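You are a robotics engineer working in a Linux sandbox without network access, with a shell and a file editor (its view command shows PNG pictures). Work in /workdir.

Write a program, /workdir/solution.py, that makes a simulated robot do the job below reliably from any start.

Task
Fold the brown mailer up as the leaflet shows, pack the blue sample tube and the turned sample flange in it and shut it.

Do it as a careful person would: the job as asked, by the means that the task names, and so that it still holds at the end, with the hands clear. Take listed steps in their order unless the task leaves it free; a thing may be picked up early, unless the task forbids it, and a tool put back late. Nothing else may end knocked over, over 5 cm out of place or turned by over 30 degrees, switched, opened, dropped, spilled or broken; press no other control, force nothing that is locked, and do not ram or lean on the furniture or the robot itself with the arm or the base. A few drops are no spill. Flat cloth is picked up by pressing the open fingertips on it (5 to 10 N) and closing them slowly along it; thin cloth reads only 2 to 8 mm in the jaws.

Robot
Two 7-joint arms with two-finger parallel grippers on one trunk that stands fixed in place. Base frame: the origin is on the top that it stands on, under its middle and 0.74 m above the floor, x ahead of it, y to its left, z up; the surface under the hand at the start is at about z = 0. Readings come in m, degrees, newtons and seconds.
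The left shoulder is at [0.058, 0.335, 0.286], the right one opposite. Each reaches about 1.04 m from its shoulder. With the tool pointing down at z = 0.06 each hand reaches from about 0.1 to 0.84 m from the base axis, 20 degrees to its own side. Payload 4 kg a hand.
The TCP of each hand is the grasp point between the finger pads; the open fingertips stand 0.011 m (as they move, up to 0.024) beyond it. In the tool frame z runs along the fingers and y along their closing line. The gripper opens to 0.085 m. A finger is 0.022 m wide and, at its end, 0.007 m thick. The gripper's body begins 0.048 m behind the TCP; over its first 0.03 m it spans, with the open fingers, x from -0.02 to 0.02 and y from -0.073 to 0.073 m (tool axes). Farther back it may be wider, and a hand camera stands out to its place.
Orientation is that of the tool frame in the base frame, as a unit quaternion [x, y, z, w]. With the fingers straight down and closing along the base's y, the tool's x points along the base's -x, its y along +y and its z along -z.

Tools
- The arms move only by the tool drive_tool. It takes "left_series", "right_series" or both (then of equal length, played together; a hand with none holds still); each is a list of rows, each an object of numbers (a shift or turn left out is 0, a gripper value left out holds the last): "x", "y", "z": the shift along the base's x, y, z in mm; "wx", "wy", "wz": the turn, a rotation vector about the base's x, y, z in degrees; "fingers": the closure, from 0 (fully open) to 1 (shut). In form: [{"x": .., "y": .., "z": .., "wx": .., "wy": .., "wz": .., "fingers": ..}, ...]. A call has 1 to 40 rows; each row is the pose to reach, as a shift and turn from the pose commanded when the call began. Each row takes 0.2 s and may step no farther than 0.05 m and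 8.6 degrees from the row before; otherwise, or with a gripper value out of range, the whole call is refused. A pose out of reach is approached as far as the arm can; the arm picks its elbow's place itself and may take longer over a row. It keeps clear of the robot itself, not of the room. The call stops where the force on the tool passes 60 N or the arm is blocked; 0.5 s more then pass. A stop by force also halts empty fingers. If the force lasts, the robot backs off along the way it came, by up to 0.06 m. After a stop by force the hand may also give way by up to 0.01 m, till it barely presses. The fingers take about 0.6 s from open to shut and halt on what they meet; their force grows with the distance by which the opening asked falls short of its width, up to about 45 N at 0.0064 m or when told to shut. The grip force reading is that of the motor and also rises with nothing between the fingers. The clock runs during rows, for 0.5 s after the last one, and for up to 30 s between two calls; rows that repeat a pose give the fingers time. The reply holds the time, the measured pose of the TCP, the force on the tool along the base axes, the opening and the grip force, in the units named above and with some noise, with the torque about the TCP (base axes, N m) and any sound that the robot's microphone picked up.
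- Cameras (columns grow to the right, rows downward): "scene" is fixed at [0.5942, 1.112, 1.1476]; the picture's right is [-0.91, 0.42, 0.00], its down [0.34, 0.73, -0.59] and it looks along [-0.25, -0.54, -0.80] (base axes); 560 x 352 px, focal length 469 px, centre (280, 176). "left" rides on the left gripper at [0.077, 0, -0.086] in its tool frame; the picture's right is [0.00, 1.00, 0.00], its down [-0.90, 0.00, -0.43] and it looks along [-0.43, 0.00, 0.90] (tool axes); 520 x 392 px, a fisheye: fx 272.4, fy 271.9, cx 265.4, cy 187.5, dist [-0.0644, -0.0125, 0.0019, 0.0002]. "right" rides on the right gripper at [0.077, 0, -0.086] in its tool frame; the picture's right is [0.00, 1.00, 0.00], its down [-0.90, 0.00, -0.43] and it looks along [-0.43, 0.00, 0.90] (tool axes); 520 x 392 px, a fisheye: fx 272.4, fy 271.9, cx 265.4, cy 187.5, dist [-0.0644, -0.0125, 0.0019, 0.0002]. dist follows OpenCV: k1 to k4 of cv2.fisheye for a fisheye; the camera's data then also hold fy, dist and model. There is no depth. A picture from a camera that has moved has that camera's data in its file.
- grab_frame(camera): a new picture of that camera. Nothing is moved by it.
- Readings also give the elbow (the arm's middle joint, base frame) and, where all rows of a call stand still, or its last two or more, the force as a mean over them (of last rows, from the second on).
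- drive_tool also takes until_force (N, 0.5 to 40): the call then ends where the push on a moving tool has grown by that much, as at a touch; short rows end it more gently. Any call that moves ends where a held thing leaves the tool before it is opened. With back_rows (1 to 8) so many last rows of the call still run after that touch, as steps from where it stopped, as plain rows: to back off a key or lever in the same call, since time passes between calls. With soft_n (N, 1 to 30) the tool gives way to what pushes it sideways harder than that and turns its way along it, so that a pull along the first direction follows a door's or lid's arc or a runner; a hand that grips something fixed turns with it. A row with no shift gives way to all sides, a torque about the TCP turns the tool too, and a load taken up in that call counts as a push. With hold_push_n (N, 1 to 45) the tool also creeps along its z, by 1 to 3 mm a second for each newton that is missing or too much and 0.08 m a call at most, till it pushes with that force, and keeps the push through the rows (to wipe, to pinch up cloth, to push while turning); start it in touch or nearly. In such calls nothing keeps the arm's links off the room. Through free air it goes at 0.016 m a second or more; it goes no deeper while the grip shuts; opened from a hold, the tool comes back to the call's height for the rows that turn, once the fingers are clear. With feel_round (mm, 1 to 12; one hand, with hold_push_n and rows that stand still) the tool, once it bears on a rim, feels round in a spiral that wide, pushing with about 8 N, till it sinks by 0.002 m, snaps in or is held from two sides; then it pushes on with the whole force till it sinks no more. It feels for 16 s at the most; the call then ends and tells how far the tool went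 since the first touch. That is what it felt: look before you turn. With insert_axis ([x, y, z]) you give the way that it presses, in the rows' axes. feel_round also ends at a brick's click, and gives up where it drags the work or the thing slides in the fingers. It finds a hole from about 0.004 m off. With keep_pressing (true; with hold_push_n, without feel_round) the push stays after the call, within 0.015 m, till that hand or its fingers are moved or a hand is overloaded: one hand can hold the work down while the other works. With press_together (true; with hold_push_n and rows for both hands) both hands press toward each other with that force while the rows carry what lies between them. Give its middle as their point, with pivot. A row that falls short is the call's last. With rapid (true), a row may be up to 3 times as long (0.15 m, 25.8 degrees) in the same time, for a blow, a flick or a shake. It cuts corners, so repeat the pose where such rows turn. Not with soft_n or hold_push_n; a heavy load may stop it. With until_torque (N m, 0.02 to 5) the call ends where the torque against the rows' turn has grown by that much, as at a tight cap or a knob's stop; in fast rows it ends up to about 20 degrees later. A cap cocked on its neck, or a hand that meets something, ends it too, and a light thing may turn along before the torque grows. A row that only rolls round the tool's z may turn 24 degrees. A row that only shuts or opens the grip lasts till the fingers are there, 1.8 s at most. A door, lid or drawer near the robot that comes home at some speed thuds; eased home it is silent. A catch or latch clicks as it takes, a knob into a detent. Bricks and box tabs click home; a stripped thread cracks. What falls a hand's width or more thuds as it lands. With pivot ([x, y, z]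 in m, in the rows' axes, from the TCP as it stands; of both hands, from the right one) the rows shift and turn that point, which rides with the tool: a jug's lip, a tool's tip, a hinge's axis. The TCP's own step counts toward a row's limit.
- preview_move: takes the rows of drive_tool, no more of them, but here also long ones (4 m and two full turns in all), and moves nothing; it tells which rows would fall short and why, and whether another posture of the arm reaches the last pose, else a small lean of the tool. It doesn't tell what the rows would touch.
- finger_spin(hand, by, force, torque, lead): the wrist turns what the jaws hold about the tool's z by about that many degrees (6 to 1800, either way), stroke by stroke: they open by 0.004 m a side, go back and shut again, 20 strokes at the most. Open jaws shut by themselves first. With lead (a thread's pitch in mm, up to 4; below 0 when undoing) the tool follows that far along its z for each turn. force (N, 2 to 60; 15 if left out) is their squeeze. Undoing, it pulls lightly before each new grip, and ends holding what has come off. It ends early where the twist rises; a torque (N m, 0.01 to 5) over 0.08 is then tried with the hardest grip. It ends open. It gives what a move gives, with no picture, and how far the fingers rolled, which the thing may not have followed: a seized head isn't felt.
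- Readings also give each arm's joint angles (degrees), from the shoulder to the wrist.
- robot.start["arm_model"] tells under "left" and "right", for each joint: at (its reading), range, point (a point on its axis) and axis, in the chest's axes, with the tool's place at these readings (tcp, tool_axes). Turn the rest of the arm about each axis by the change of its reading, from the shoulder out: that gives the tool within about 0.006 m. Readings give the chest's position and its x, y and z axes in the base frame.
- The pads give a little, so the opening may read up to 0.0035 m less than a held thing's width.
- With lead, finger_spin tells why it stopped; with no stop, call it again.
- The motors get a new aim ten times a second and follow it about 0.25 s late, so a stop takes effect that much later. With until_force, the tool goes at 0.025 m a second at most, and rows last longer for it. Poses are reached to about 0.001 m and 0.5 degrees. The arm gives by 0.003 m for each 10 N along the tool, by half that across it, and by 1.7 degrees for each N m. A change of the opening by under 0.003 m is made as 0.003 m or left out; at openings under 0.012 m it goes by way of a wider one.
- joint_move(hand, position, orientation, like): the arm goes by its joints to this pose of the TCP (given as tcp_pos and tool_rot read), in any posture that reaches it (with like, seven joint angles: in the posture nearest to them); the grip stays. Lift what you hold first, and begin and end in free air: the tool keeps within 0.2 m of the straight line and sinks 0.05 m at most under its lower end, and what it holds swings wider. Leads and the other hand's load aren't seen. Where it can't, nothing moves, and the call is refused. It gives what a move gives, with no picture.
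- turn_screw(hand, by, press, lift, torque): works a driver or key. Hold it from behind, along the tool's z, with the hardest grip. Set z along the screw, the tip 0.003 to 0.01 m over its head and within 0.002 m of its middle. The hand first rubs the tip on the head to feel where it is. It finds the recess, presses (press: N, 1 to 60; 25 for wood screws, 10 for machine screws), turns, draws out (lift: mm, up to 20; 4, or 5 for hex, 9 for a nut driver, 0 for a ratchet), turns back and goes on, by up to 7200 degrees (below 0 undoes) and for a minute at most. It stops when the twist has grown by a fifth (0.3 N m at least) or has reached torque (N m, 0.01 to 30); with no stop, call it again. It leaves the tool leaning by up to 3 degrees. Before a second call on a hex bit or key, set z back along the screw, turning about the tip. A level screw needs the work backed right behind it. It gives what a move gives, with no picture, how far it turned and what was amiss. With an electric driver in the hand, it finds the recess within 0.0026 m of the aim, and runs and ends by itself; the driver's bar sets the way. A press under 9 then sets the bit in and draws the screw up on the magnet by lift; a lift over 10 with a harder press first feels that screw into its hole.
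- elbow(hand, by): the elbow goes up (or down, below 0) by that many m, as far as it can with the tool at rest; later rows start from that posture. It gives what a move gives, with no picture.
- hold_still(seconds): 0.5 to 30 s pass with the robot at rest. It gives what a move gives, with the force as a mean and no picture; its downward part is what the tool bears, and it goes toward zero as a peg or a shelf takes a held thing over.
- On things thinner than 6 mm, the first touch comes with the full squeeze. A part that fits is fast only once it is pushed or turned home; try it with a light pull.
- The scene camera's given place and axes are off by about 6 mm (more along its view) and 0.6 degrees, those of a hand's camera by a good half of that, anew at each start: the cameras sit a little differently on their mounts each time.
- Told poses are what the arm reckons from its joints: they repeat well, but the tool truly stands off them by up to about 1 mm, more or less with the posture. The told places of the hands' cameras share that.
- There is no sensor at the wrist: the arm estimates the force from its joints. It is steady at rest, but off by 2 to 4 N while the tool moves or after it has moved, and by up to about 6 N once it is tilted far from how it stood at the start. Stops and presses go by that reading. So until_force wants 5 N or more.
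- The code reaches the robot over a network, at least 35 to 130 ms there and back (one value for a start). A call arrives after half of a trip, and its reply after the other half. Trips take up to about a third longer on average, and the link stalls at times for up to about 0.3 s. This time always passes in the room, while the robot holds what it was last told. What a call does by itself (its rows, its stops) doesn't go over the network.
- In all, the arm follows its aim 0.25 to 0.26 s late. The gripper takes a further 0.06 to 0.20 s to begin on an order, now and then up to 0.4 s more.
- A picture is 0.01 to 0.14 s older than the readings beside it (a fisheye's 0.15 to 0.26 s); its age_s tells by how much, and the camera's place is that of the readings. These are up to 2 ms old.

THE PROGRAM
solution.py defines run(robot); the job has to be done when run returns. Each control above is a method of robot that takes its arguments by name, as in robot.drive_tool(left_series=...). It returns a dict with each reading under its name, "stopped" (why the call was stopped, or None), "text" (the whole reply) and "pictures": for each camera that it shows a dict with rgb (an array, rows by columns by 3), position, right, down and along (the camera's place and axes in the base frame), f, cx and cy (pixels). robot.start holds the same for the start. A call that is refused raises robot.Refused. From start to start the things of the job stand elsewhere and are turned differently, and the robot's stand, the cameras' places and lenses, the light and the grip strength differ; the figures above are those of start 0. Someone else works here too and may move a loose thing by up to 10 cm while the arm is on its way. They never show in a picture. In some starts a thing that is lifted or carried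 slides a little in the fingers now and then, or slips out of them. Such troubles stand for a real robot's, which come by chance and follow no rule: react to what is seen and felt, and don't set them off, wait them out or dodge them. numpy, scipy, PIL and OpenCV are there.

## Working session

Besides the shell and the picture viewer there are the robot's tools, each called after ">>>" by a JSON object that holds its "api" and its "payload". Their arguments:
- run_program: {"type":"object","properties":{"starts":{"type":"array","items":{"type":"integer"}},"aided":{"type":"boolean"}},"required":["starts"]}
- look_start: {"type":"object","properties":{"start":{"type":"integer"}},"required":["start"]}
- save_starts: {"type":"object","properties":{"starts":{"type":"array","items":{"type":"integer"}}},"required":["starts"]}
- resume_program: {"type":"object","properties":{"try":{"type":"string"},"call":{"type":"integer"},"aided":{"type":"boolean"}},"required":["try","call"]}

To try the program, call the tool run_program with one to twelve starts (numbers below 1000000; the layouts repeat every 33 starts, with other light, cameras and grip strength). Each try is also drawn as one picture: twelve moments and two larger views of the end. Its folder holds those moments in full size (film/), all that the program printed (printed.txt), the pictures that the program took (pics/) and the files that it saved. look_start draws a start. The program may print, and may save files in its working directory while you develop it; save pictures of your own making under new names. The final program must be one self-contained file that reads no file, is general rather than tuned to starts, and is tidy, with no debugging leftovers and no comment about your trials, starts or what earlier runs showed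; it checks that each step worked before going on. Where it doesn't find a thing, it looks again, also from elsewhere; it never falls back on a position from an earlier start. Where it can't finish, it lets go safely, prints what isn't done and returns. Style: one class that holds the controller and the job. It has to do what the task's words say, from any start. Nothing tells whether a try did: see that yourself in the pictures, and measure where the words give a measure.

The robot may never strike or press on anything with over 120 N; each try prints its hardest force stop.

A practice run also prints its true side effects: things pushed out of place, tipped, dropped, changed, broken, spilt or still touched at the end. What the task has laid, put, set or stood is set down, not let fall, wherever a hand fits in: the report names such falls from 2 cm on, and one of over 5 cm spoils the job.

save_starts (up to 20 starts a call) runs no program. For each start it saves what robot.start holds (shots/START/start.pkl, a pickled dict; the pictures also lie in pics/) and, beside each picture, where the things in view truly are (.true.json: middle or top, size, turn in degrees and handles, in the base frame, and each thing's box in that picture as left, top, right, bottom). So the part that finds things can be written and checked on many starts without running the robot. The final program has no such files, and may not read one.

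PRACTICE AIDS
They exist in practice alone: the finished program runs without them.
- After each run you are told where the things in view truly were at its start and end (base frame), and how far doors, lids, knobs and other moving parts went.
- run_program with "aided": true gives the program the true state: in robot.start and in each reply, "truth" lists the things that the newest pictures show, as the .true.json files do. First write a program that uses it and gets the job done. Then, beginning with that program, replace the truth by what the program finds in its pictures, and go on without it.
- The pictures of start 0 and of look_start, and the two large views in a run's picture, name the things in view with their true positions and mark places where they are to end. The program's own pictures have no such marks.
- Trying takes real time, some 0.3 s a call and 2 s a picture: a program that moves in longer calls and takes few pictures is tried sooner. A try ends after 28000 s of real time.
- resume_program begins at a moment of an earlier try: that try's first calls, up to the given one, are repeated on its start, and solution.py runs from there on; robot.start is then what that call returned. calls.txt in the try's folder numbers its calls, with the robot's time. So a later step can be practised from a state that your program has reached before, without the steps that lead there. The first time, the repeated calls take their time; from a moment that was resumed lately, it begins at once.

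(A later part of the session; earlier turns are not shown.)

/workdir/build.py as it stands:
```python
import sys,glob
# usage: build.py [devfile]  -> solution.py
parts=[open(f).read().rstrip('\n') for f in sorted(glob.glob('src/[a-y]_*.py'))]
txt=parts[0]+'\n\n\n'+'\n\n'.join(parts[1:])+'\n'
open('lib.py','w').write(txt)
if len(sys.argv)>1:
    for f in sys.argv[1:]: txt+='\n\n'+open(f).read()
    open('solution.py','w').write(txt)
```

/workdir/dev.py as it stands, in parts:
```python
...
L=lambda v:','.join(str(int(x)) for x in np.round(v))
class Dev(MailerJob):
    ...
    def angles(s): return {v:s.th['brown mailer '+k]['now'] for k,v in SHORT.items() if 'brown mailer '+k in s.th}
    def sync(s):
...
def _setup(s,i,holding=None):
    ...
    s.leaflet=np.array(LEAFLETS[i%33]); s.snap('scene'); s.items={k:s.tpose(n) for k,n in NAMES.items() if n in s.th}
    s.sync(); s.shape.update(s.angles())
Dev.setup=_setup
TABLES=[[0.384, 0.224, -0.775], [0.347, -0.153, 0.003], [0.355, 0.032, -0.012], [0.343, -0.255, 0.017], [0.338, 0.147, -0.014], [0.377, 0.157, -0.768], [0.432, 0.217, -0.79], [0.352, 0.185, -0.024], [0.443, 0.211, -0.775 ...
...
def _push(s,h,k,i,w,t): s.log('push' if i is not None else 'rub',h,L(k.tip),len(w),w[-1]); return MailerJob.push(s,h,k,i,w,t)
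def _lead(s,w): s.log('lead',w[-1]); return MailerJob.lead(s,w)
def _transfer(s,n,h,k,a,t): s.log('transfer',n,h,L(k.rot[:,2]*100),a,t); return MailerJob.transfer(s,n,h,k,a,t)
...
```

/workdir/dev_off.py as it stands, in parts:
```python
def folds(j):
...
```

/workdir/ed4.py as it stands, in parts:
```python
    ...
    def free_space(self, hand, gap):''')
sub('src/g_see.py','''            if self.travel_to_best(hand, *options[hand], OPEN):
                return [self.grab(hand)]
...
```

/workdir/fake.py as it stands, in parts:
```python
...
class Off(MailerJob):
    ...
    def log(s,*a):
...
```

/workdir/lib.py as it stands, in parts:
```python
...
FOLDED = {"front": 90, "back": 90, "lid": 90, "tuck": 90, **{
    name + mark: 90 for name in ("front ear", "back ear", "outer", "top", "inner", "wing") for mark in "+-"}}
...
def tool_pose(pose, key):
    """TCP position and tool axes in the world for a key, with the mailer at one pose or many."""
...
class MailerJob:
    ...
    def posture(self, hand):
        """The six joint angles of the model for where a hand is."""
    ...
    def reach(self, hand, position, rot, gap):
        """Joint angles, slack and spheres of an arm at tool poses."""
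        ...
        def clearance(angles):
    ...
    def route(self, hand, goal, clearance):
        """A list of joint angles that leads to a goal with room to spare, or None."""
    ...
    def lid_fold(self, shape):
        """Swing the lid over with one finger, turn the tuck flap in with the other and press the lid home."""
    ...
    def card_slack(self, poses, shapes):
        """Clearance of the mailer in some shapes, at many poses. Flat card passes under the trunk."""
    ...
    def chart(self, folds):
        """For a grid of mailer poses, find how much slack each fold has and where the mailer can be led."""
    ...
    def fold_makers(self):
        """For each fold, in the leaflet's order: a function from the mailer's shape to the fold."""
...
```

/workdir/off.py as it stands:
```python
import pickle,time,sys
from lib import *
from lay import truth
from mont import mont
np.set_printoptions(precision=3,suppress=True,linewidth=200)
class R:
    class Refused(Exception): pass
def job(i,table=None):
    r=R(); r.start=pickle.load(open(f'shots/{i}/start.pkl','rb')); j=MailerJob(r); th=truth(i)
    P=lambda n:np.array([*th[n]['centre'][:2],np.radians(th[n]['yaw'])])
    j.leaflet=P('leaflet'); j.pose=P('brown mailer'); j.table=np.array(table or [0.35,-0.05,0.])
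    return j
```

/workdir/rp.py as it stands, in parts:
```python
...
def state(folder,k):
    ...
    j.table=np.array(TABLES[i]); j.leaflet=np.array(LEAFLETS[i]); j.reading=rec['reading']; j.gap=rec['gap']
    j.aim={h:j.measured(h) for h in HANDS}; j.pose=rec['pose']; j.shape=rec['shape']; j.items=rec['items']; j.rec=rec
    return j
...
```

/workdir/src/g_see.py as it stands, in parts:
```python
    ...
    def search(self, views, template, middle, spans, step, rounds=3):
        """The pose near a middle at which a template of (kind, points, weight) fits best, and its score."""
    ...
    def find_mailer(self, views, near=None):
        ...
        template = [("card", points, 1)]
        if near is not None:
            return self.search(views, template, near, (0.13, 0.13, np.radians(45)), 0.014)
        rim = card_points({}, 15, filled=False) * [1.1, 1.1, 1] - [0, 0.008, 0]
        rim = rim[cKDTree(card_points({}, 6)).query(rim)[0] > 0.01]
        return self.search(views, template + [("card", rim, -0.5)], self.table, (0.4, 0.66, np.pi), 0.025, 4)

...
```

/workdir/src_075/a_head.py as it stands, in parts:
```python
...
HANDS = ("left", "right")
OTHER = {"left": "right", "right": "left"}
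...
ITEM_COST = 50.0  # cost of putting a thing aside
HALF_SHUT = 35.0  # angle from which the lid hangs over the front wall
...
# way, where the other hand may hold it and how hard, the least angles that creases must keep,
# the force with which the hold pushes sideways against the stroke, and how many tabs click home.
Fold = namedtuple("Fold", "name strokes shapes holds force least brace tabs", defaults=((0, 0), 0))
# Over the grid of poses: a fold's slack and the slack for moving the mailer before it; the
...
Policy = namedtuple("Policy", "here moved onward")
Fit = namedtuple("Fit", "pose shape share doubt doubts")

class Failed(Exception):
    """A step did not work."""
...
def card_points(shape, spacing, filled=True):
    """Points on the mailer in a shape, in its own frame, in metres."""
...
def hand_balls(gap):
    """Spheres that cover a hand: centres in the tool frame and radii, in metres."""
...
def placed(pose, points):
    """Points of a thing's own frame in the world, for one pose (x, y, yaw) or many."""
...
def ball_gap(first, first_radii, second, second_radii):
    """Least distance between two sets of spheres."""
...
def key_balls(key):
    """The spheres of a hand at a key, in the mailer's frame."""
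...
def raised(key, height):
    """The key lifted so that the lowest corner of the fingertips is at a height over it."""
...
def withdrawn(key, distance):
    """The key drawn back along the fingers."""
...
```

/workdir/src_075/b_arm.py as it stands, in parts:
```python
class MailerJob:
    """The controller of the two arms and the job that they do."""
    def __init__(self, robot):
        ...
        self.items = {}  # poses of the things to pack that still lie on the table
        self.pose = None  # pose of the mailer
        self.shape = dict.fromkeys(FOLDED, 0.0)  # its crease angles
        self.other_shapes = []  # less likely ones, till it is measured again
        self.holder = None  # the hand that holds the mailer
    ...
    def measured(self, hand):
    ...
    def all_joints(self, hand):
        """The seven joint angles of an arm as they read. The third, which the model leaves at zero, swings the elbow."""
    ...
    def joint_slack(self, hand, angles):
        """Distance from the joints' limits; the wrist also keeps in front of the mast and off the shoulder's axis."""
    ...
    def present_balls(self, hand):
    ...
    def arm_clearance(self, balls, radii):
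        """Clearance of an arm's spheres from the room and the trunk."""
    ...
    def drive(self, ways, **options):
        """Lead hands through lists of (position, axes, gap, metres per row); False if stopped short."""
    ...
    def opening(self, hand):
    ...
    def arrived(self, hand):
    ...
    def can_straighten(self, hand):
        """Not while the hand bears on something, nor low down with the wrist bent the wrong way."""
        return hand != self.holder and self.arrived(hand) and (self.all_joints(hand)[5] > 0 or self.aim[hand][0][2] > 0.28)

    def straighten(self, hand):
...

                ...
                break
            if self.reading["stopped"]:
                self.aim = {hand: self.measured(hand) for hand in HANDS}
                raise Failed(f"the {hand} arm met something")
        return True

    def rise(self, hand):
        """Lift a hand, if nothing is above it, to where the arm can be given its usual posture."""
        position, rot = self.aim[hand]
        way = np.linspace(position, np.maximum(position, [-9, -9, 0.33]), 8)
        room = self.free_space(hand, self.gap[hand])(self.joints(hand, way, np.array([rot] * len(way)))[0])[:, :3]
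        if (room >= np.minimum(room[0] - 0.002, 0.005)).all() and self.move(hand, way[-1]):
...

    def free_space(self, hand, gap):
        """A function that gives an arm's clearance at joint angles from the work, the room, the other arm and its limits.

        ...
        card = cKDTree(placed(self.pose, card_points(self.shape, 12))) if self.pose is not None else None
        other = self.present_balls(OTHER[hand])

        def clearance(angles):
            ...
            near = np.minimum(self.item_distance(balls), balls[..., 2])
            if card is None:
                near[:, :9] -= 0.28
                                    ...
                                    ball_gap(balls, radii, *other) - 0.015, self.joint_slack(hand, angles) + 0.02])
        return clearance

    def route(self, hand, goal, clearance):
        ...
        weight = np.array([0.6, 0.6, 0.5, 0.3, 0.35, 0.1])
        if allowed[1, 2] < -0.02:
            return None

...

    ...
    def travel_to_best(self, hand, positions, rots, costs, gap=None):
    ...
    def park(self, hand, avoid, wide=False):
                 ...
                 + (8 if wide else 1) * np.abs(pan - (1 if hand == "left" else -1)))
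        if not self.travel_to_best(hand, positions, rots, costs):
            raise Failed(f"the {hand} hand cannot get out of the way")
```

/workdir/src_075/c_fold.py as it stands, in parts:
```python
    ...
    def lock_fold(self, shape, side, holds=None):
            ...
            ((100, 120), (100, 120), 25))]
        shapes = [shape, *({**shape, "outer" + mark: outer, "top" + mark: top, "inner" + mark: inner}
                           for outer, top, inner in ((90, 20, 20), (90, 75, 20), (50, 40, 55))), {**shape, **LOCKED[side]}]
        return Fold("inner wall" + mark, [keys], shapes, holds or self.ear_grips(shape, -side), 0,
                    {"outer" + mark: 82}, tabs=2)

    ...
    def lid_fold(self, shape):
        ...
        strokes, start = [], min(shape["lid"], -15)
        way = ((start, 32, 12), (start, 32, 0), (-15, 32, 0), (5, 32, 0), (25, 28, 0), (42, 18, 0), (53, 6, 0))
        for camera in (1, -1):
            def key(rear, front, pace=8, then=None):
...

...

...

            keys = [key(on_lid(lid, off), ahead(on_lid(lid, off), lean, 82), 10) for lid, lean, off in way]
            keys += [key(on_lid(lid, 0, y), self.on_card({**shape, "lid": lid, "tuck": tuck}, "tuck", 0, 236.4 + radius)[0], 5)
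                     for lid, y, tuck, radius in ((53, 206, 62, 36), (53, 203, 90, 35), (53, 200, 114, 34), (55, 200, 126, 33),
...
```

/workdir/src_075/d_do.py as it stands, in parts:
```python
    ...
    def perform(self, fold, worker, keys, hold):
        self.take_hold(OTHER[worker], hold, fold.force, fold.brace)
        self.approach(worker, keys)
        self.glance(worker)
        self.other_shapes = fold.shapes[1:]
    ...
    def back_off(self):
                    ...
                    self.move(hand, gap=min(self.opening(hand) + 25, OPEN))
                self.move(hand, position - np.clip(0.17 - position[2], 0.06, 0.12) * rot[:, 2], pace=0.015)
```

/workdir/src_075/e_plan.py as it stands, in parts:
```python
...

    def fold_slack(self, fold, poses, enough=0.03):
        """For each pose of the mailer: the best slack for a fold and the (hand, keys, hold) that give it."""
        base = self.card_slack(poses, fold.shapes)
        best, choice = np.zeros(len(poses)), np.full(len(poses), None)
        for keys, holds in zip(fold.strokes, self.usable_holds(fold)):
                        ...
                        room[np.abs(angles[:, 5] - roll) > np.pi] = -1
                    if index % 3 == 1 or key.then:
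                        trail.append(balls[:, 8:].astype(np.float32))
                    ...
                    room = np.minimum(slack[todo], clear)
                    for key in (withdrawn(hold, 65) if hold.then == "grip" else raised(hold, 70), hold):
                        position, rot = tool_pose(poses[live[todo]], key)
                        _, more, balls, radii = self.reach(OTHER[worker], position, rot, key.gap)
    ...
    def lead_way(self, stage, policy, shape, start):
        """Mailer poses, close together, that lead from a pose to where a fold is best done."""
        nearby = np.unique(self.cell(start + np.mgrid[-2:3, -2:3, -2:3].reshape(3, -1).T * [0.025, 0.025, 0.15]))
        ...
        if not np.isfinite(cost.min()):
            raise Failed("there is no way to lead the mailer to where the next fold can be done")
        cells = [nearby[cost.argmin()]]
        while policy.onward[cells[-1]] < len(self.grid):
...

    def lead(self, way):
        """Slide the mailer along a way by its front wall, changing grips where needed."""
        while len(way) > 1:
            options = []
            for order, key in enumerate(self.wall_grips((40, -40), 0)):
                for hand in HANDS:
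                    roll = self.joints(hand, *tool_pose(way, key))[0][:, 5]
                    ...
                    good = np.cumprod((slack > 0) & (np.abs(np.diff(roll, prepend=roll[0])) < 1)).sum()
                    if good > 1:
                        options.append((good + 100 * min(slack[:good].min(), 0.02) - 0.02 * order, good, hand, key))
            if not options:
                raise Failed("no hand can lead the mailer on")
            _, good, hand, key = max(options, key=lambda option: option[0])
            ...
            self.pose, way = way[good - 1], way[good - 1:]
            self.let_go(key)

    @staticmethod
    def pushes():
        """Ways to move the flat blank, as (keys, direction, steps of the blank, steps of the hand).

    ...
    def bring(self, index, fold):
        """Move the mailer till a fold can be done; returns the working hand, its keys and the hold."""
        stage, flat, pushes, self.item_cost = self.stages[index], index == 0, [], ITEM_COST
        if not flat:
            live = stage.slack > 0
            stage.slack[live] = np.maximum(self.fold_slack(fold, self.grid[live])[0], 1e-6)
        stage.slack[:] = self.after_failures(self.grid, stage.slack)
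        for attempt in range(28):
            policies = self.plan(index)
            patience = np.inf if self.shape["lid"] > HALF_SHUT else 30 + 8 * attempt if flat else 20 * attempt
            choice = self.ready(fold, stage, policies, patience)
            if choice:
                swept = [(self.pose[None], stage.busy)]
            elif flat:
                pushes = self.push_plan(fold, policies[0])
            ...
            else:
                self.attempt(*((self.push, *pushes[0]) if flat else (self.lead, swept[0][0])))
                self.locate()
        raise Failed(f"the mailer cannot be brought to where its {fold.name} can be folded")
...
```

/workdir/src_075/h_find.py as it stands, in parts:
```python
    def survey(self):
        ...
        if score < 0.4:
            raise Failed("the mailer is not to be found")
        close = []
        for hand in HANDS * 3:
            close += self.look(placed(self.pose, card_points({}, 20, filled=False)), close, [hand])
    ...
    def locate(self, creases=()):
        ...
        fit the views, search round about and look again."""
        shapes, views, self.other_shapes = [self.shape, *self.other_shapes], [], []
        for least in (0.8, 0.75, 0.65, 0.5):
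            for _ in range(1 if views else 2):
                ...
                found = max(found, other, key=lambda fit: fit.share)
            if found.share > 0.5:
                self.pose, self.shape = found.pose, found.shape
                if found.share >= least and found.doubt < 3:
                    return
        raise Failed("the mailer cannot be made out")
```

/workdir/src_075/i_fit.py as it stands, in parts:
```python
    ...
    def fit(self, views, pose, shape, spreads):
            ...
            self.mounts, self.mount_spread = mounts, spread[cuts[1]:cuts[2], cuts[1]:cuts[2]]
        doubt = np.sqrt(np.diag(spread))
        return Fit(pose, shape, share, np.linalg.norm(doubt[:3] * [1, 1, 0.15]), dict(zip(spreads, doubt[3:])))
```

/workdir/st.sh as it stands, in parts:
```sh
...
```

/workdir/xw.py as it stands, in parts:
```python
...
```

```bash
cd /workdir; export OMP_NUM_THREADS=1; cat sub.py; cat > e76.py <<'E'
from sub import *
A,B,C,D,E,H,I='src/a_head.py src/b_arm.py src/c_fold.py src/d_do.py src/e_plan.py src/h_find.py src/i_fit.py'.split()
sub(A,'''# the force with which the hold pushes sideways against the stroke, and how many tabs click home.
Fold = namedtuple("Fold", "name strokes shapes holds force least brace tabs", defaults=((0, 0), 0))''',
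'''# the force with which the hold pushes sideways against the stroke, how many tabs click home, and
# the creases that the hold itself bends.
Fold = namedtuple("Fold", "name strokes shapes holds force least brace tabs held", defaults=((0, 0), 0, {}))''')
sub(A,'"pose shape share doubt doubts")','"pose shape share doubt")')
sub(I,'''        doubt = np.sqrt(np.diag(spread))
        return Fit(pose, shape, share, np.linalg.norm(doubt[:3] * [1, 1, 0.15]), dict(zip(spreads, doubt[3:])))''',
'''        return Fit(pose, shape, share, np.linalg.norm(np.sqrt(np.diag(spread)[:3]) * [1, 1, 0.15]))''')
sub(B,'''        self.pose = None  # pose of the mailer
''','''        self.pose = None  # pose of the mailer
        self.located = False  # whether that pose can be trusted
''')
sub(B,'''        """Not while the hand bears on something, nor low down with the wrist bent the wrong way."""
        return hand != self.holder and self.arrived(hand) and (self.all_joints(hand)[5] > 0 or self.aim[hand][0][2] > 0.28)
''','''        """Not while the hand bears on the card or pinches it, nor low down with the wrist bent the wrong way."""
        pinching = self.load is None and self.opening(hand) > 0.7 and self.reading[hand + "_finger_force"] > 1.5
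        return (hand != self.holder and self.arrived(hand) and not pinching
                and (self.all_joints(hand)[5] > 0 or self.aim[hand][0][2] > 0.28))
''')
sub(B,'''            if self.reading["stopped"]:
                self.aim = {hand: self.measured(hand) for hand in HANDS}
                raise Failed(f"the {hand} arm met something")
''','''            if self.reading["stopped"]:
                back = {each: [(*self.aim[each], self.gap[each], 0.02)] for each in HANDS}
                self.aim = {each: self.measured(each) for each in HANDS}
                if "left the tool" not in self.reading["stopped"] or self.load is not None or not self.drive(back):
                    raise Failed(f"the {hand} arm met something")
                break
''')
sub(B,'''np.array([rot] * len(way)))[0])[:, :3]''','''np.array([rot] * len(way)))[0])[:, :-1]''')
cut(B,'''        """A function that gives an arm's clearance at joint angles from the work''','''        other = self.present_balls(OTHER[hand])''',
'''        """A function that gives an arm's clearances at joint angles: from the other arm, the room, the things
        to pack, the mailer as it probably is and as it may be, and the joints' limits.

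        While the mailer's place is not known, the hand stays above the height of what may stand on the table.
        """
        cards = [cKDTree(placed(self.pose, np.vstack([card_points(shape, 12) for shape in shapes])))
                 for shapes in ([self.shape], self.other_shapes) if shapes and self.located]
''')
cut(B,'''            if card is None:''','''        return clearance''',
'''            near[:, :9] -= 0.28 * (not self.located)
            distances = [near] + [card.query(balls, distance_upper_bound=0.15)[0] for card in cards]
            return np.column_stack([ball_gap(balls, radii, *other) - 0.015, self.arm_clearance(balls, radii) - 0.005,
                                    *((distance - radii).min(-1) for distance in distances),
                                    self.joint_slack(hand, angles) + 0.02])
''')
sub(B,'if allowed[1, 2] < -0.02:','if allowed[1, 0] < -0.02:')
sub(B,'''        if not self.travel_to_best(hand, positions, rots, costs):
''','''        if not self.travel_to_best(hand, positions, rots, costs) and ball_gap(*avoid, *self.present_balls(hand)) < 0:
''')
sub(D,'''        self.approach(worker, keys)
''','''        if fold.held:
            self.shape, self.other_shapes = {**self.shape, **fold.held}, [self.shape]
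        self.approach(worker, keys)
''')
sub(D,'np.clip(0.17 - position[2], 0.06, 0.12)','np.clip(0.24 - position[2], 0.06, 0.12)')
sub(C,'''        shapes = [shape, *({**shape, "outer" + mark: outer, "top" + mark: top, "inner" + mark: inner}
''','''        held = {} if holds else {"back": 87}
        shapes = [shape, *({**shape, **held, "outer" + mark: outer, "top" + mark: top, "inner" + mark: inner}
''')
sub(C,'''{"outer" + mark: 82}, tabs=2)''','''{"outer" + mark: 82}, tabs=2, held=held)''')
sub(C,'''        way = ((start, 32, 12), (start, 32, 0), (-15, 32, 0), (5, 32, 0), (25, 28, 0), (42, 18, 0), (53, 6, 0))
''','''        way = ((start, 32, 12), (start, 32, 0), (-15, 32, 0), (5, 32, 0), (25, 28, 0), (42, 22, 0), (53, 20, 0))
''')
sub(C,'''            keys += [key(on_lid(lid, 0, y), self''','''            keys.append(key(on_lid(53), ahead(on_lid(53), 19, 58), 3))  # the front fingertip closes in over the flap
            keys += [key(on_lid(lid, 0, y), self''')
sub(E,'''    def fold_slack(self, fold, poses, enough=0.03):
''','''    def fold_slack(self, fold, poses, least=0.0, enough=0.03):
''')
sub(E,'best, choice = np.zeros(len(poses)), np.full','best, choice = np.full(len(poses), least), np.full')
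sub(E,'if index % 3 == 1 or key.then:','if index % 3 == 1 or index in (0, len(keys) - 1) or key.then:')
sub(E,'''                    for key in (withdrawn(hold, 65) if hold.then == "grip" else raised(hold, 70), hold):
''','''                    above = withdrawn(hold, 65) if hold.then == "grip" else raised(hold, 70)
                    for key in (above, (hold.give or [hold])[-1]):
''')
sub(E,'''        """Mailer poses, close together, that lead from a pose to where a fold is best done."""''',
'''        """Mailer poses, close together, that lead from a pose to where a fold is best done, if there is a way."""''')
sub(E,'''            raise Failed("there is no way to lead the mailer to where the next fold can be done")
''','''            return start[None]
''')
sub(E,'''    def lead(self, way):
        """Slide the mailer along a way by its front wall, changing grips where needed."""
        while len(way) > 1:
            options = []
            for order, key in enumerate(self.wall_grips((40, -40), 0)):
''','''    def lead(self, way, setbacks):
        """Slide the mailer along a way by its front wall, changing grips where needed, and more so after setbacks."""
        card = cKDTree(card_points(self.shape, 10))
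        grips = [key for key in self.wall_grips((40, -40), 0)
                 if (card.query(key_balls(withdrawn(key, 65))[0])[0] > hand_balls(0)[1]).all()]
        while True:
            options = []
            for order, key in enumerate(grips):
''')
sub(E,'''                    if good > 1:
                        options.append((good + 100 * min(slack[:good].min(), 0.02) - 0.02 * order, good, hand, key))
''','''                    if good > 1:
                        merit = good + 100 * min(slack[:good].min(), 0.02) - 0.02 * order
                        options.append((merit + 15 * setbacks * self.random.uniform(), good, hand, key))
''')
sub(E,'''            self.let_go(key)

''','''            self.let_go(key)
            if len(way) == 1:
                return

''')
sub(E,'''        """Move the mailer till a fold can be done; returns the working hand, its keys and the hold."""
        stage, flat, pushes, self.item_cost = self.stages[index], index == 0, [], ITEM_COST
''','''        """Move the mailer till a fold can be done; returns the working hand, its keys and the hold.

        Where it cannot be moved, the fold may use up the safety margins.
        """
        stage, flat, pushes, setbacks, self.item_cost = self.stages[index], index == 0, [], 0, ITEM_COST
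''')
sub(E,'np.inf if self.shape["lid"] > HALF_SHUT else','np.inf if self.shape["lid"] > 8 else')
sub(E,'''            if choice:
                swept = [(self.pose[None], stage.busy)]
''','''            if not choice and setbacks > 2:
                choice, = self.fold_slack(fold, self.pose[None], -0.012)[1]
            if choice:
                swept = [(self.pose[None], stage.busy)]
''')
sub(E,'''                self.attempt(*((self.push, *pushes[0]) if flat else (self.lead, swept[0][0])))
''','''                setbacks += not self.attempt(*((self.push, *pushes[0]) if flat else (self.lead, swept[0][0], setbacks)))
''')
G='src/g_see.py'
sub(G,'''        if near is not None:
            return self.search(views, template, near, (0.13, 0.13, np.radians(45)), 0.014)
''','''        if near is not None:
            spans, step = ((0.13, 0.13, np.pi / 4), 0.014) if self.located else ((0.26, 0.26, np.pi), 0.02)
            return self.search(views, template, near, spans, step)
''')
sub(H,'''            raise Failed("the mailer is not to be found")
        close = []
''','''            raise Failed("the mailer is not to be found")
        close, self.located = [], True
''')
sub(H,'''        shapes, views, self.other_shapes = [self.shape, *self.other_shapes], [], []
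''','''        shapes, views = [self.shape, *self.other_shapes], []
''')
sub(H,'''            if found.share > 0.5:
                self.pose, self.shape = found.pose, found.shape
                if found.share >= least and found.doubt < 3:
                    return
''','''            self.located = found.share > 0.5
            if not self.located:
                views = []
                continue
            self.pose, self.shape = found.pose, found.shape
            if found.share >= least and found.doubt < 3:
                self.other_shapes = []
                return
''')
sub(H,'for least in (0.8, 0.75, 0.65, 0.5):','for least in (0.8, 0.75, 0.65, 0.5, 0.5):')
sub('dev.py','def _lead(s,w): s.log(\'lead\',w[-1]); return MailerJob.lead(s,w)','def _lead(s,w,n): s.log(\'lead\',w[-1],n); return MailerJob.lead(s,w,n)')
sub('dev.py',"s.sync(); s.shape.update(s.angles())\nDev.setup","s.sync(); s.shape.update(s.angles()); s.located=True\nDev.setup")
sub('rp.py','j.rec=rec','j.rec=rec; j.located=True')
E
python e76.py; grep -n "fold_slack(" src/*.py | cut -c1-140; python build.py; python t51.py; cat sim.py | head -70
```

```text
def sub(f,a,b,n=1):
    t=open(f).read(); assert t.count(a)>=1,(f,a); open(f,'w').write(t.replace(a,b) if n==0 else t.replace(a,b,n))
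def cut(f,a,b,new):
    t=open(f).read(); i=t.index(a); k=t.index(b,i) if b else len(t); open(f,'w').write(t[:i]+new+t[k:])
src/e_plan.py:52:    def fold_slack(self, fold, poses, least=0.0, enough=0.03):
src/e_plan.py:126:            slack[near] = self.fold_slack(fold, self.grid[near])[0]
src/e_plan.py:307:            done = done[tried] + self.risk(self.fold_slack(fold, ends[tried])[0]) / 2
src/e_plan.py:352:        slack, (choice,) = self.fold_slack(fold, self.pose[None])
src/e_plan.py:368:            stage.slack[live] = np.maximum(self.fold_slack(fold, self.grid[live])[0], 1e-6)
src/e_plan.py:375:                choice, = self.fold_slack(fold, self.pose[None], -0.012)[1]
"""offline crash test of solution.py with drawn pictures: python sim.py START [failrate]"""
import sys,os,json,pickle,time,importlib.util,resource
from fake import *
SH={'front wall':'front','back wall':'back','lid':'lid','tuck flap':'tuck','left front ear':'front ear-','right front ear':'front ear+','left back ear':'back ear-','right back ear':'back ear+','left outer wall':'outer-','left wall top':'top-','left inner wall':'inner-','right outer wall':'outer+','right wall top':'top+','right inner wall':'inner+','left lid wing':'wing-','right lid wing':'wing+'}
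NM={'tube':'blue sample tube','flange':'turned sample flange'}
class World(Fake):
    def __init__(s,i):
        super().__init__(i); th=truth(i); P=lambda n:np.array([*th[n]['centre'][:2],np.radians(th[n]['yaw'])])
        s.table=np.array(json.load(open('tables.json'))[str(i)]); s.pose=P('brown mailer'); s.leaflet=P('leaflet'); s.shape=dict.fromkeys(FOLDED,0.)
        s.items={k:P(n) for k,n in NM.items() if n in th}; s.items.setdefault('flange',np.array([0.009,0.189,0])); s.held=None
        s.rng=np.random.default_rng(i); s.pics=dict(s.start['pictures']); s.eye={}
        for h in HANDS:
            p,R=s.cmd[h]; c,A=told_place(s.pics[h]); s.eye[h]=((c-p)@R,R.T@A)
        s.start={**s.start,'pictures':{c:s.draw(c) for c in s.pics},'truth':s.truth()}
    def truth(s):
        T=lambda n,p:{'name':n,'centre':[p[0],p[1],0.002],'yaw':round(float(np.degrees(p[2])),1)}
        return [T('brown mailer',s.pose),T('leaflet',s.leaflet)]+[T(NM[k],p) for k,p in s.items.items()]+[{'name':'brown mailer '+k,'now':s.shape[v]} for k,v in SH.items()]
    def reply(s):
        r=super().reply(); r['truth']=s.truth(); r['text']=''
        for h in HANDS: r[h+'_opening']=max(s.gap[h],ITEM_WIDTHS[s.held[1]]-1 if s.held and s.held[0]==h else 3)/1000
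        for h in HANDS:
            p,R=s.cmd[h]; t=local(s.pose,p+R[:,2]*tip_reach(s.gap[h])/1000)
            if s.shape['outer+']>80 and 0.09<abs(t[0])<0.12 and abs(t[1])<0.05 and s.gap[h]>45: r[h+'_wrist_force']=[0,0,3000*max(0,0.065+0.011*abs(R[2,0])-t[2])]; r[h+'_tcp_pos']=p+max(0,0.06+0.011*abs(R[2,0])-t[2])*UP
        return r
    def drive_tool(s,**kw):
        super().drive_tool(**kw)
        for h in HANDS:
            p,R=s.cmd[h]; tip=p+R[:,2]*0.02
            for k,q in s.items.items():
                if not s.held and s.gap[h]<ITEM_WIDTHS[k]-3 and np.linalg.norm(tip-[q[0],q[1],0.01])<0.022: s.held=(h,k,(np.array([q[0],q[1],0.01])-p)@R,spin(q[2])[:,0]@R)
            if s.held and s.held[0]==h:
                k=s.held[1]; c=p+R@s.held[2]; d=R@s.held[3]; s.items[k]=np.array([c[0],c[1],np.arctan2(d[1],d[0])])
                if s.gap[h]>ITEM_WIDTHS[k]+2: s.held=None
        return s.reply()
    def draw(s,c):
        pic=dict(s.pics[c])
        if c!='scene':
            p,R=s.cmd[c]; A=R@s.eye[c][1]; pic.update(position=p+R@s.eye[c][0],right=A[:,0],down=A[:,1],along=A[:,2])
        v={**pic,'axes':told_place(pic)[1],'position':np.array(pic['position'])}; d=rays(v,1)@v['axes'].T
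        hit=v['position']+d*(v['position'][2]/np.maximum(-d[...,2],1e-3))[...,None]
        on=(np.abs(local(s.table,hit)[...,:2])<[0.4,0.7]).all(-1); im=np.where(on[...,None],np.uint8([58,60,62]),np.uint8([170,155,130])).copy()
        def poly(P,col,hull=False):
            q=np.round(np.clip(project(v,P),-3000,3000)*16).astype(np.int32); cv2.fillPoly(im,[cv2.convexHull(q) if hull else q],col,cv2.LINE_AA,4)
        a,u,_=box_rim(0.21,0.1485,0,0.02).T; poly(placed(s.leaflet,np.column_stack([a,0.453*(u+0.1485)-0.0965,0.891*(u+0.1485)])),(200,198,190))
        rims=MailerJob.rims(s.pose,s.shape); things=[]
        for n,r in zip(PANELS,np.split(rims,RIM_ENDS[:-1],axis=1)):
            k=0.75+0.25*abs(panel_frames(s.shape)[n][0][2,2]); far=9 if r[...,2].max()<0.01 else np.linalg.norm(r.mean((0,1))-v['position'])
            things+=[(far,f,(165*k,122*k,75*k),False) for f in (r[0],r[1],r.mean(0))]
        for k,q in s.items.items():
            far=np.linalg.norm(q*[1,1,0]-v['position'])
            if k=='tube': things+=[(far,placed(q,np.vstack([box_rim(.055,.0095,z,.005) for z in(0,.019)])),(25,70,150),True),(far-1e-4,placed(q,box_rim(.04,.006,.019,.005)),(220,220,220),True)]
            else: things+=[(far,placed(q,np.vstack([circle(.026,0),circle(.026,.007),circle(.013,.018)])),(170,170,170),True),(far-1e-4,placed(q,circle(.006,.018)),(50,50,50),True)]
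        for _,P,col,hull in sorted(things,key=lambda t:-t[0]): poly(P,col,hull)
        pic['rgb']=np.clip(im+s.rng.normal(size=im.shape[:2])[...,None]*1.5,0,255).astype(np.uint8); return pic
    def grab_frame(s,camera): s.t+=0.2; return {'truth':s.truth(),'pictures':{camera:s.draw(camera)}}
def main(i,rate=0.):
    w=World(i); sp=importlib.util.spec_from_file_location('sol','/workdir/solution.py'); m=importlib.util.module_from_spec(sp); sp.loader.exec_module(m); J=m.MailerJob
    os.makedirs(f'/tmp/sim{i}',exist_ok=True); os.chdir(f'/tmp/sim{i}'); os.system('rm -f *'); rng=w.rng
    init,stroke,push,let_go,perform=J.__init__,J.stroke,J.push,J.let_go,J.perform; now={}
    def _init(s,r): init(s,r); w.job=s
    def _perform(s,f,wk,k,h): now.update(f=f,k=k); print(f't{w.t:.0f}',f.name,'err',L((s.pose-w.pose)*1000),flush=True); shove(); return perform(s,f,wk,k,h)
    def shove():
        if rng.random()<rate/2: w.pose=w.pose+np.r_[0.06*heading(rng.uniform(0,360)),0.1]; print('   SHOVED')
    def _stroke(s,h,keys):
        stroke(s,h,keys)
        if now and len(keys)==len(now['k'])-1 and keys[-1] is now['k'][-1]:
            f=now['f']
            if rng.random()<rate: print('   SPOILT')
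            else:
                new={k:v+rng.normal()*2 for k,v in f.shapes[-1].items() if abs(v-f.shapes[0].get(k,0))>3 or k in f.least}; w.shape.update(new); s.clicks+=f.tabsTraceback (most recent call last):
  File "/workdir/t51.py", line 11, in <module>
    j=state('runs/075_start118',91); test(j,j.lock_fold(j.shape,-1),'118 lock')
                                     ~~~~^^^^^^^^^^^^^^^^^^^^^^^^^^^^^^^^^^^^^^
  File "/workdir/t51.py", line 4, in test
    (s,),(c,)=j.fold_slack(fold,j.pose[None]); w,keys,hold=c
                                               ^^^^^^^^^^^
TypeError: cannot unpack non-iterable NoneType object
```

```bash
cd /workdir; export OMP_NUM_THREADS=1; cat > t52.py <<'E'
from rp import *
import time,importlib.util
for k in (156,163):
    j=state('runs/075_start113',k); print(j.pose,j.fold_slack(j.lid_fold(j.shape),j.pose[None],-0.012)[0])
for i in range(int(sys.argv[1]),33,2):
    j=job(i,TABLES[i]); j.items={}; makers=j.fold_makers(); folds=[]; flat=dict.fromkeys(FOLDED,0.)
    for m in makers: folds.append(m(folds[-1].shapes[-1] if folds else flat))
    t=time.time(); sel=[folds[n] for n in (0,8,10,11,12,13,14)]; j.chart(sel)
    print(i,' '.join(f"{f.name[:6]}:{(s.slack>0.008).sum()}/{(s.slack>0.02).sum()}" for f,s in zip(sel,j.stages)),round(time.time()-t),flush=True)
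    if i>9: break
E
(python t52.py 0 > /tmp/a.txt &  python t52.py 1 > /tmp/b.txt; wait); cat /tmp/a.txt /tmp/b.txt
```

```text
[  0.395   0.382 -11.549] [0.002]
[  0.379   0.393 -11.509] [0.002]
0 front :271/55 inner :150/76 inner :334/208 wing+:221/123 wing-:336/216 tuck f:1198/696 lid:253/146 9
2 front :1247/246 inner :617/326 inner :837/468 wing+:1046/687 wing-:1146/744 tuck f:3652/2560 lid:963/404 19
4 front :1336/315 inner :441/254 inner :452/213 wing+:825/514 wing-:797/419 tuck f:2842/1909 lid:713/305 14
6 front :593/115 inner :289/170 inner :504/298 wing+:331/179 wing-:536/350 tuck f:1835/1230 lid:389/187 10
8 front :426/88 inner :215/114 inner :397/248 wing+:257/136 wing-:411/265 tuck f:1502/957 lid:320/170 9
10 front :831/138 inner :336/195 inner :543/309 wing+:471/261 wing-:736/477 tuck f:2156/1419 lid:500/210 11
[  0.395   0.382 -11.549] [0.002]
[  0.379   0.393 -11.509] [0.002]
1 front :1794/511 inner :540/289 inner :859/457 wing+:1078/679 wing-:1199/832 tuck f:3671/2517 lid:1109/542 16
3 front :1747/519 inner :379/176 inner :769/399 wing+:950/578 wing-:1107/748 tuck f:3416/2406 lid:1125/596 16
5 front :324/70 inner :177/91 inner :357/223 wing+:268/151 wing-:348/235 tuck f:1325/809 lid:292/152 9
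7 front :898/114 inner :376/178 inner :548/275 wing+:709/432 wing-:771/451 tuck f:2737/1701 lid:503/166 13
9 front :374/76 inner :182/93 inner :387/229 wing+:277/151 wing-:343/241 tuck f:1367/851 lid:304/163 9
11 front :773/137 inner :254/114 inner :362/170 wing+:478/242 wing-:459/227 tuck f:2082/1302 lid:332/111 11
```

```bash
cd /workdir; export OMP_NUM_THREADS=1; cat > t53.py <<'E'
from rp import *
np.set_printoptions(precision=5)
for k in (156,163):
    j=state('runs/075_start113',k); f=j.lid_fold(j.shape); s,c=j.fold_slack(f,j.pose[None],-0.012); print(s,j.card_slack(j.pose[None],f.shapes))
    w,keys,hold=c[0]; print(w,[round(float(j.reach(w,*tool_pose(j.pose,k),k.gap)[1]),3) for k in keys])
E
python t53.py; python build.py dev.py xr.py xw.py; (python sim.py 14 0.15 > /tmp/a.txt 2>&1 & python sim.py 19 0.15 > /tmp/b.txt 2>&1; wait); tail -n 4 /tmp/a.txt /tmp/b.txt; grep -hE "TROUBLE|FAILED|CRASH|DONE|Error" /tmp/sim14/steps.txt /tmp/sim19/steps.txt | cut -c1-150
```

```text
[0.00232] [0.14945]
left [0.021, 0.02, 0.023, 0.023, 0.031, 0.048, 0.072, 0.062, 0.067, 0.136, 0.188, 0.202, 0.195, 0.178, 0.163, 0.167, 0.149, 0.134, 0.152, 0.199]
[0.00153] [0.1549]
left [0.013, 0.012, 0.014, 0.014, 0.019, 0.037, 0.06, 0.06, 0.065, 0.125, 0.17, 0.195, 0.216, 0.199, 0.186, 0.187, 0.143, 0.127, 0.146, 0.192]
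==> /tmp/a.txt <==
t1103 wing- err 0,1,0
t1169 tuck flap err 0,0,-2
t1307 lid err 0,0,-1
RESULT 14 t1360 cpu91 rss 381 [(173, 'left', 6, 1), (173, 'left', 6, 2), (211, 'left', 6, 2)] {} ['23,-5,0', '-23,26,0']

==> /tmp/b.txt <==
t1146 wing- err 0,0,0
t1213 tuck flap err 0,0,-1
t1316 lid err 0,0,0
RESULT 19 t1369 cpu117 rss 381 [] {} ['30,-1,0', '-22,-27,0']
46 t67 TROUBLE the mailer is not where it was None
869 t1360 DONE [0.389 0.376 0.002 -669.2 tNone] f=91 b=88 lid=88 tuck=89 fe-=88 fe+=88 be-=92 be+=90 o-=92 t-=89 i-=90 o+=92 t+=90 i+=90 w-=89 w+=90
721 t1128 TROUBLE no free way for the left hand None
886 t1368 DONE [0.296 0.245 0.002 -380.6 tNone] f=87 b=88 lid=88 tuck=89 fe-=91 fe+=90 be-=93 be+=87 o-=90 t-=90 i-=84 o+=88 t+=93 i+=91 w-=87 w+=89
```

```bash
cd /workdir; export OMP_NUM_THREADS=1; bash st.sh /tmp/sim19 690 750 150; sed -n 70,100p sim.py; cat fake.py | head -50
```

```text
701 t1102   at 6,-2,0 w+=84 | err 0,0,0  sh0.94 v142-145
701 t1102 lead [ 0.212  0.242 -7.854] 0
716 t1122   at -1,2,0  | err 0,0,0  sh0.98 v147-149
716 t1122 WING- left [ 0.214  0.244 -7.852] slack 0.030 k -164,138,152 hold 30,115,154 98,-9,-16 -18,-49,-85
721 t1128 TROUBLE no free way for the left hand None
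731 t1146   at 0,0,0  | err 0,0,0  sh0.91 v151-154
731 t1146 WING- left [ 0.214  0.244 -7.852] slack 0.030 k -164,138,152 hold 30,115,154 98,-9,-16 -18,-49,-85
                new={k:v+rng.normal()*2 for k,v in f.shapes[-1].items() if abs(v-f.shapes[0].get(k,0))>3 or k in f.least}; w.shape.update(new); s.clicks+=f.tabs
            w.pose=w.pose+rng.normal(size=3)*[0.002,0.002,0.015]
    def _push(s,h,k,i,way,t): push(s,h,k,i,way,t); w.pose=way[-1]+rng.normal(size=3)*[0.001,0.001,0.003]*len(way)*1.2
    def _let_go(s,key):
        if np.linalg.norm(s.pose-now.get('held',s.pose))>0.004: w.pose=w.pose+s.pose-now['held']+rng.normal(size=3)*[0.002,0.002,0.015]
        let_go(s,key)
    take=J.take_hold
    def _take(s,*a): take(s,*a); now['held']=s.pose.copy()
    J.__init__,J.stroke,J.push,J.let_go,J.perform,J.take_hold=_init,_stroke,_push,_let_go,_perform,_take; J.feel_edge=lambda s,*a:None
    t0=time.process_time(); m.run(w); print('RESULT',i,'t%.0f cpu%.0f'%(w.t,time.process_time()-t0),'rss',resource.getrusage(0).ru_maxrss//1000,w.warn[:3],{k:round(v) for k,v in w.shape.items() if v<80},[L(local(w.pose,q*[1,1,0])*1000) for q in w.items.values()])
if __name__=='__main__': main(int(sys.argv[1]),*map(float,sys.argv[2:]))
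"""kinematic stand-in for offline planning tests"""
from off import *
from kin import Arm
class Fake:
    class Refused(Exception): pass
    def __init__(s,i):
        s.start=pickle.load(open(f'shots/{i}/start.pkl','rb')); st=s.start
        s.arm={h:Arm(st['arm_model'][h],np.array(st['chest position'])) for h in HANDS}
        s.q={h:np.radians(st[h+'_joint angles']) for h in HANDS}
        s.cmd={h:(np.array(st[h+'_tcp_pos']),Rotation.from_quat(st[h+'_tool_rot']).as_matrix()) for h in HANDS}
        s.gap={h:85. for h in HANDS}; s.t=0; s.width=0; s.worst=0; s.job=None; s.warn=[]
    def ik(s,h,p,R,n=3):
        a=s.arm[h]; q=s.q[h]
        for _ in range(n):
            x,Q,P,A=a.fk(q); e=np.r_[p-x,Rotation.from_matrix(R@Q.T).as_rotvec()]; J=np.r_[np.cross(A,x-P).T,A.T]
            q=q+J.T@np.linalg.solve(J@J.T+1e-6*np.eye(6),e)
        over=np.maximum(q-a.lim[:,1],a.lim[:,0]-q)
        if over.max()>0: s.warn.append((round(s.t),h,int(over.argmax())+1,round(np.degrees(over.max()))))
        s.q[h]=q
    def reply(s):
        r={'clock':s.t,'stopped':None,'text':''}
        for h in HANDS:
            p,R=s.cmd[h]; deep=max(0,0.002+0.011*abs(R[2,0])-(p+R[:,2]*tip_reach(s.gap[h])/1000)[2])
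            r[h+'_tcp_pos']=p+max(deep-0.005,0)*UP; r[h+'_tool_rot']=Rotation.from_matrix(R).as_quat(); r[h+'_wrist_force']=[0,0,3000*deep]
            r[h+'_opening']=max(s.gap[h],s.width)/1000; r[h+'_finger_force']=20.; r[h+'_joint angles']=np.degrees(s.q[h]); r[h+'_elbow']=s.arm[h].fk(s.q[h])[2][3]
        return r
    def drive_tool(s,**kw):
        for h in HANDS:
            rows=kw.get(h+'_series')
            if not rows: continue
            assert 1<=len(rows)<=40; p0,R0=s.cmd[h]
            for r in rows:
                p=p0+np.array([r['x'],r['y'],r['z']])/1000; R=Rotation.from_rotvec([r['wx'],r['wy'],r['wz']],degrees=True).as_matrix()@R0
                assert np.linalg.norm(p-s.cmd[h][0])<=0.05 and Rotation.from_matrix(R@s.cmd[h][1].T).magnitude()<=np.radians(8.6)
                s.ik(h,p,R,2); s.cmd[h]=(p,R); s.gap[h]=85*(1-r['fingers'])
            n=len(rows)
        s.t+=0.2*n+0.6; return s.reply()
    def hold_still(s,seconds): s.t+=seconds; return s.reply()
    def canon(s,h):
        a=s.job.joints(h,*s.cmd[h])[0]; side=1 if h=='left' else -1
        s.q[h]=np.array([-side*a[0],a[1],0,a[2],side*a[3],a[4],side*a[5]]); s.ik(h,*s.cmd[h])
    def elbow(s,hand,by): s.canon(hand); s.t+=1.5; return s.reply()
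    def joint_move(s,hand,position,orientation,like):
        q=np.radians(like); s.t+=0.7+np.degrees(np.abs(q-s.q[hand]).max())/18; s.q[hand]=q; s.ik(hand,*s.cmd[hand],6); s.njm=getattr(s,'njm',0)+1; return s.reply()
class Off(MailerJob):
    verbose=True
    def log(s,*a):
        if s.verbose: print(f't{s.robot.t:.0f} c{time.process_time():.0f}',*a,flush=True)
    def survey(s): pass
    def grab(s,c):
```

```bash
cd /workdir; export OMP_NUM_THREADS=1; cat >> dev.py <<'E'
def _route(s,hand,goal,clearance):
    p=MailerJob.route(s,hand,goal,clearance)
    if p is None:
        a=s.posture(hand); s.log('   noroute',hand,L(np.degrees(a)),L(clearance(a[None])[0]*1000),'->',L(np.degrees(goal)),L(clearance(goal[None])[0]*1000))
    return p
Dev.route=_route
E
python - <<'E'
from sub import *
sub('sim.py',"""        for h in HANDS:
            p,R=s.cmd[h]; t=local""","""        for h in HANDS: r[h+'_finger_force']=20.*(r[h+'_opening']*1000>s.gap[h]+0.5)
        for h in HANDS:
            p,R=s.cmd[h]; t=local""")
E
python build.py dev.py xr.py xw.py; cat > sims.sh <<'E'
#!/bin/bash
# sims.sh rate layouts...
export OMP_NUM_THREADS=1; r=$1; shift
printf '%s\n' "$@" | xargs -P2 -I{} sh -c "python sim.py {} $r > /tmp/sim{}.out 2>&1"
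for i in "$@"; do tail -1 /tmp/sim$i.out | cut -c1-120; grep -hE "TROUBLE|FAILED|CRASH|Error|noroute" /tmp/sim$i/steps.txt | cut -c1-150 | awk '{k=$3$4$5$6$7; if(k!=p) print "    "$0; p=k}' | head -8; done
E
bash sims.sh 0 19 24 26 27 29 30 32 0
```

```text
RESULT 19 t1290 cpu96 rss 382 [] {} ['29,-3,0', '-25,25,0']
    7 t8    noroute right 52,-3,94,20,86,-100 294,73,110,114 -> -116,14,88,11,109,-143 618,68,66,42
RESULT 24 t1262 cpu120 rss 381 [] {} ['29,-1,0', '-26,-29,0']
    307 t478    noroute right -28,23,122,10,44,54 103,174,96,57,41,167 -> 74,5,137,-33,61,-89 31,56,168,32,32,49
RESULT 26 t1301 cpu116 rss 372 [(884, 'left', 5, 16), (885, 'left', 5, 19), (885, 'left', 5, 20)] {} ['27,1,0', '-28,-27
RESULT 27 t1223 cpu126 rss 362 [] {'lid': -38, 'tuck': 57} ['-26,1,0', '109,163,0']
    724 t1128    noroute right 40,34,75,34,77,125 207,121,236,83,176 -> 77,32,111,26,28,-71 159,44,56,-12,96
    725 t1130    noroute right 40,34,75,34,77,125 260,121,236,83,176 -> 77,32,111,26,28,-71 160,44,56,-12,96
    725 t1130 TROUBLE no free way for the right hand None
    735 t1144    noroute right 77,32,111,26,28,-71 159,47,50,-12,96 -> 77,36,113,31,23,-77 169,37,21,-3,69
    736 t1146    noroute right 77,32,111,26,28,-71 160,47,50,-12,96 -> 77,36,113,31,23,-77 169,37,21,-3,69
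    736 t1146 TROUBLE no free way for the right hand None
    742 t1153    noroute right 49,6,126,50,30,-46 254,156,213,48,101 -> 77,32,111,26,28,-71 159,44,56,-12,96
    743 t1156 TROUBLE no free way for the right hand None
RESULT 29 t1230 cpu101 rss 382 [(892, 'left', 1, 22), (892, 'left', 1, 20), (892, 'left', 1, 20)] {} ['26,-3,0', '-33,-3
RESULT 30 t1333 cpu101 rss 381 [] {} ['30,-3,0', '-29,-26,0']
RESULT 32 t1193 cpu92 rss 362 [] {} ['-27,0,0', '25,-28,0']
RESULT 0 t1265 cpu112 rss 372 [] {} ['26,0,0', '-30,26,0']
```

```bash
cd /workdir; bash st.sh /tmp/sim27 700 770 170; tail -3 /tmp/sim27/steps.txt | cut -c1-200; sed -n 60,317p src/a_head.py | grep -n -A22 "def hand_balls"
```

```text
719 t1122   refind tube [0.293 0.217 0.086] err -2,-1,-1
724 t1128   at 0,0,0  | err 0,0,0  sh0.96 v135-137
724 t1128 transfer flange right 28,0,-96 [0.103 0.142 2.192] [ 0.264  0.264 -5.224]
724 t1128    noroute right 40,34,75,34,77,125 207,121,236,83,176 -> 77,32,111,26,28,-71 159,44,56,-12,96
725 t1130    noroute right 40,34,75,34,77,125 260,121,236,83,176 -> 77,32,111,26,28,-71 160,44,56,-12,96
725 t1130 TROUBLE no free way for the right hand None
730 t1133   at 0,0,0  | err 0,0,0  sh0.95 v138-140
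730 t1133 transfer flange right 28,0,-96 [0.103 0.142 2.192] [ 0.264  0.264 -5.223]
735 t1144    noroute right 77,32,111,26,28,-71 159,47,50,-12,96 -> 77,36,113,31,23,-77 169,37,21,-3,69
736 t1146    noroute right 77,32,111,26,28,-71 160,47,50,-12,96 -> 77,36,113,31,23,-77 169,37,21,-3,69
736 t1146 TROUBLE no free way for the right hand None
742 t1153   at 0,0,0  | err 0,0,0  sh0.99 v142-144
742 t1153 transfer flange right 28,0,-96 [0.103 0.142 2.192] [ 0.264  0.264 -5.224]
742 t1153    noroute right 49,6,126,50,30,-46 254,156,213,48,101 -> 77,32,111,26,28,-71 159,44,56,-12,96
743 t1156    noroute right 49,6,126,50,30,-46 254,156,213,48,101 -> 77,32,111,26,28,-71 160,44,56,-12,96
743 t1156 TROUBLE no free way for the right hand None
749 t1160   at 0,0,0  | err 0,0,0  sh1.00 v145-147
749 t1160 transfer flange right 28,0,-96 [0.103 0.142 2.192] [ 0.264  0.264 -5.224]
749 t1160    noroute right 49,5,123,45,32,-41 247,158,230,56,102 -> 77,32,111,26,28,-71 159,44,56,-12,96
752 t1166    noroute right 77,32,111,26,28,-71 160,47,50,-12,96 -> 77,36,113,31,23,-77 169,37,21,-3,69
753 t1167    noroute right 77,32,111,26,28,-71 160,47,50,-12,96 -> 77,36,113,31,23,-77 169,37,21,-3,69
753 t1167 TROUBLE no free way for the right hand None
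759 t1174   at 0,0,0  | err 0,0,0  sh0.99 v149-151
759 t1174 transfer flange right 28,0,-96 [0.103 0.142 2.192] [ 0.264  0.265 -5.223]
761 t1178    noroute right 77,32,111,26,28,-71 159,47,50,-12,96 -> 77,36,113,31,23,-77 169,37,21,-3,69
762 t1180    noroute right 77,32,111,26,28,-71 160,47,50,-12,96 -> 77,36,113,31,23,-77 169,37,21,-3,69
762 t1180 TROUBLE no free way for the right hand None
768 t1187   at 0,0,0  | err 0,0,0  sh0.99 v153-155
768 t1187 transfer flange right 28,0,-96 [0.103 0.142 2.192] [ 0.264  0.264 -5.224]
768 t1187    noroute right 49,5,123,45,32,-41 246,159,230,55,104 -> 77,32,111,26,28,-71 159,44,56,-12,96
769 t1189    noroute right 49,5,123,45,32,-41 246,159,230,55,104 -> 77,32,111,26,28,-71 160,44,56,-12,96
769 t1189 TROUBLE no free way for the right hand None
788 t1214 TROUBLE no free way for the right hand None
794 t1221   at 0,0,0  | err 0,0,0  sh0.99 v164-166
794 t1221 FAILED the flange cannot be put into the mailer [0.273 0.232 0.002 -209.3 tNone] f=87 b=89 lid=-38 tuck=57 fe-=91 fe+=87 be-=92 be+=91 o-=90 t-=90 i-=91 o+=88 t+=91 i+=92 w-=86 w+=88
129:def hand_balls(gap):
130-    """Spheres that cover a hand: centres in the tool frame and radii, in metres."""
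131-    tip = float(tip_reach(gap))
132-    balls = [(0, side * y, z, r) for side in (1, -1) for y, z, r in (
133-        (gap / 2 + 4, tip - 10, 11), (gap / 2 + 7, tip - 29, 14), (gap / 2 + 14, tip - 49, 19),
134-        (42 + gap / 8, -62, 21))]
135-    balls += [(0, 0, -80, 36), (0, 0, -115, 42), (0, 0, -160, 44), (0, 0, -210, 45), (0, 0, -260, 46),
136-              (0, 0, -309, 56), (76, 0, -102, 27), (52, 24, -176, 28), (52, -24, -176, 28)]
137-    balls = np.array(balls) / 1000
138-    return balls[:, :3], balls[:, 3]
139-
140-
141-def placed(pose, points):
142-    """Points of a thing's own frame in the world, for one pose (x, y, yaw) or many."""
143-    pose = np.asarray(pose, float)
144-    return points @ np.swapaxes(spin(pose[..., 2]), -1, -2) + (pose * [1, 1, 0])[..., None, :]
145-
146-
147-def local(pose, points):
148-    """World points in the frame of a thing at a pose (x, y, yaw)."""
149-    return (points - np.array([pose[0], pose[1], 0.0])) @ spin(pose[2])
150-
151-
```

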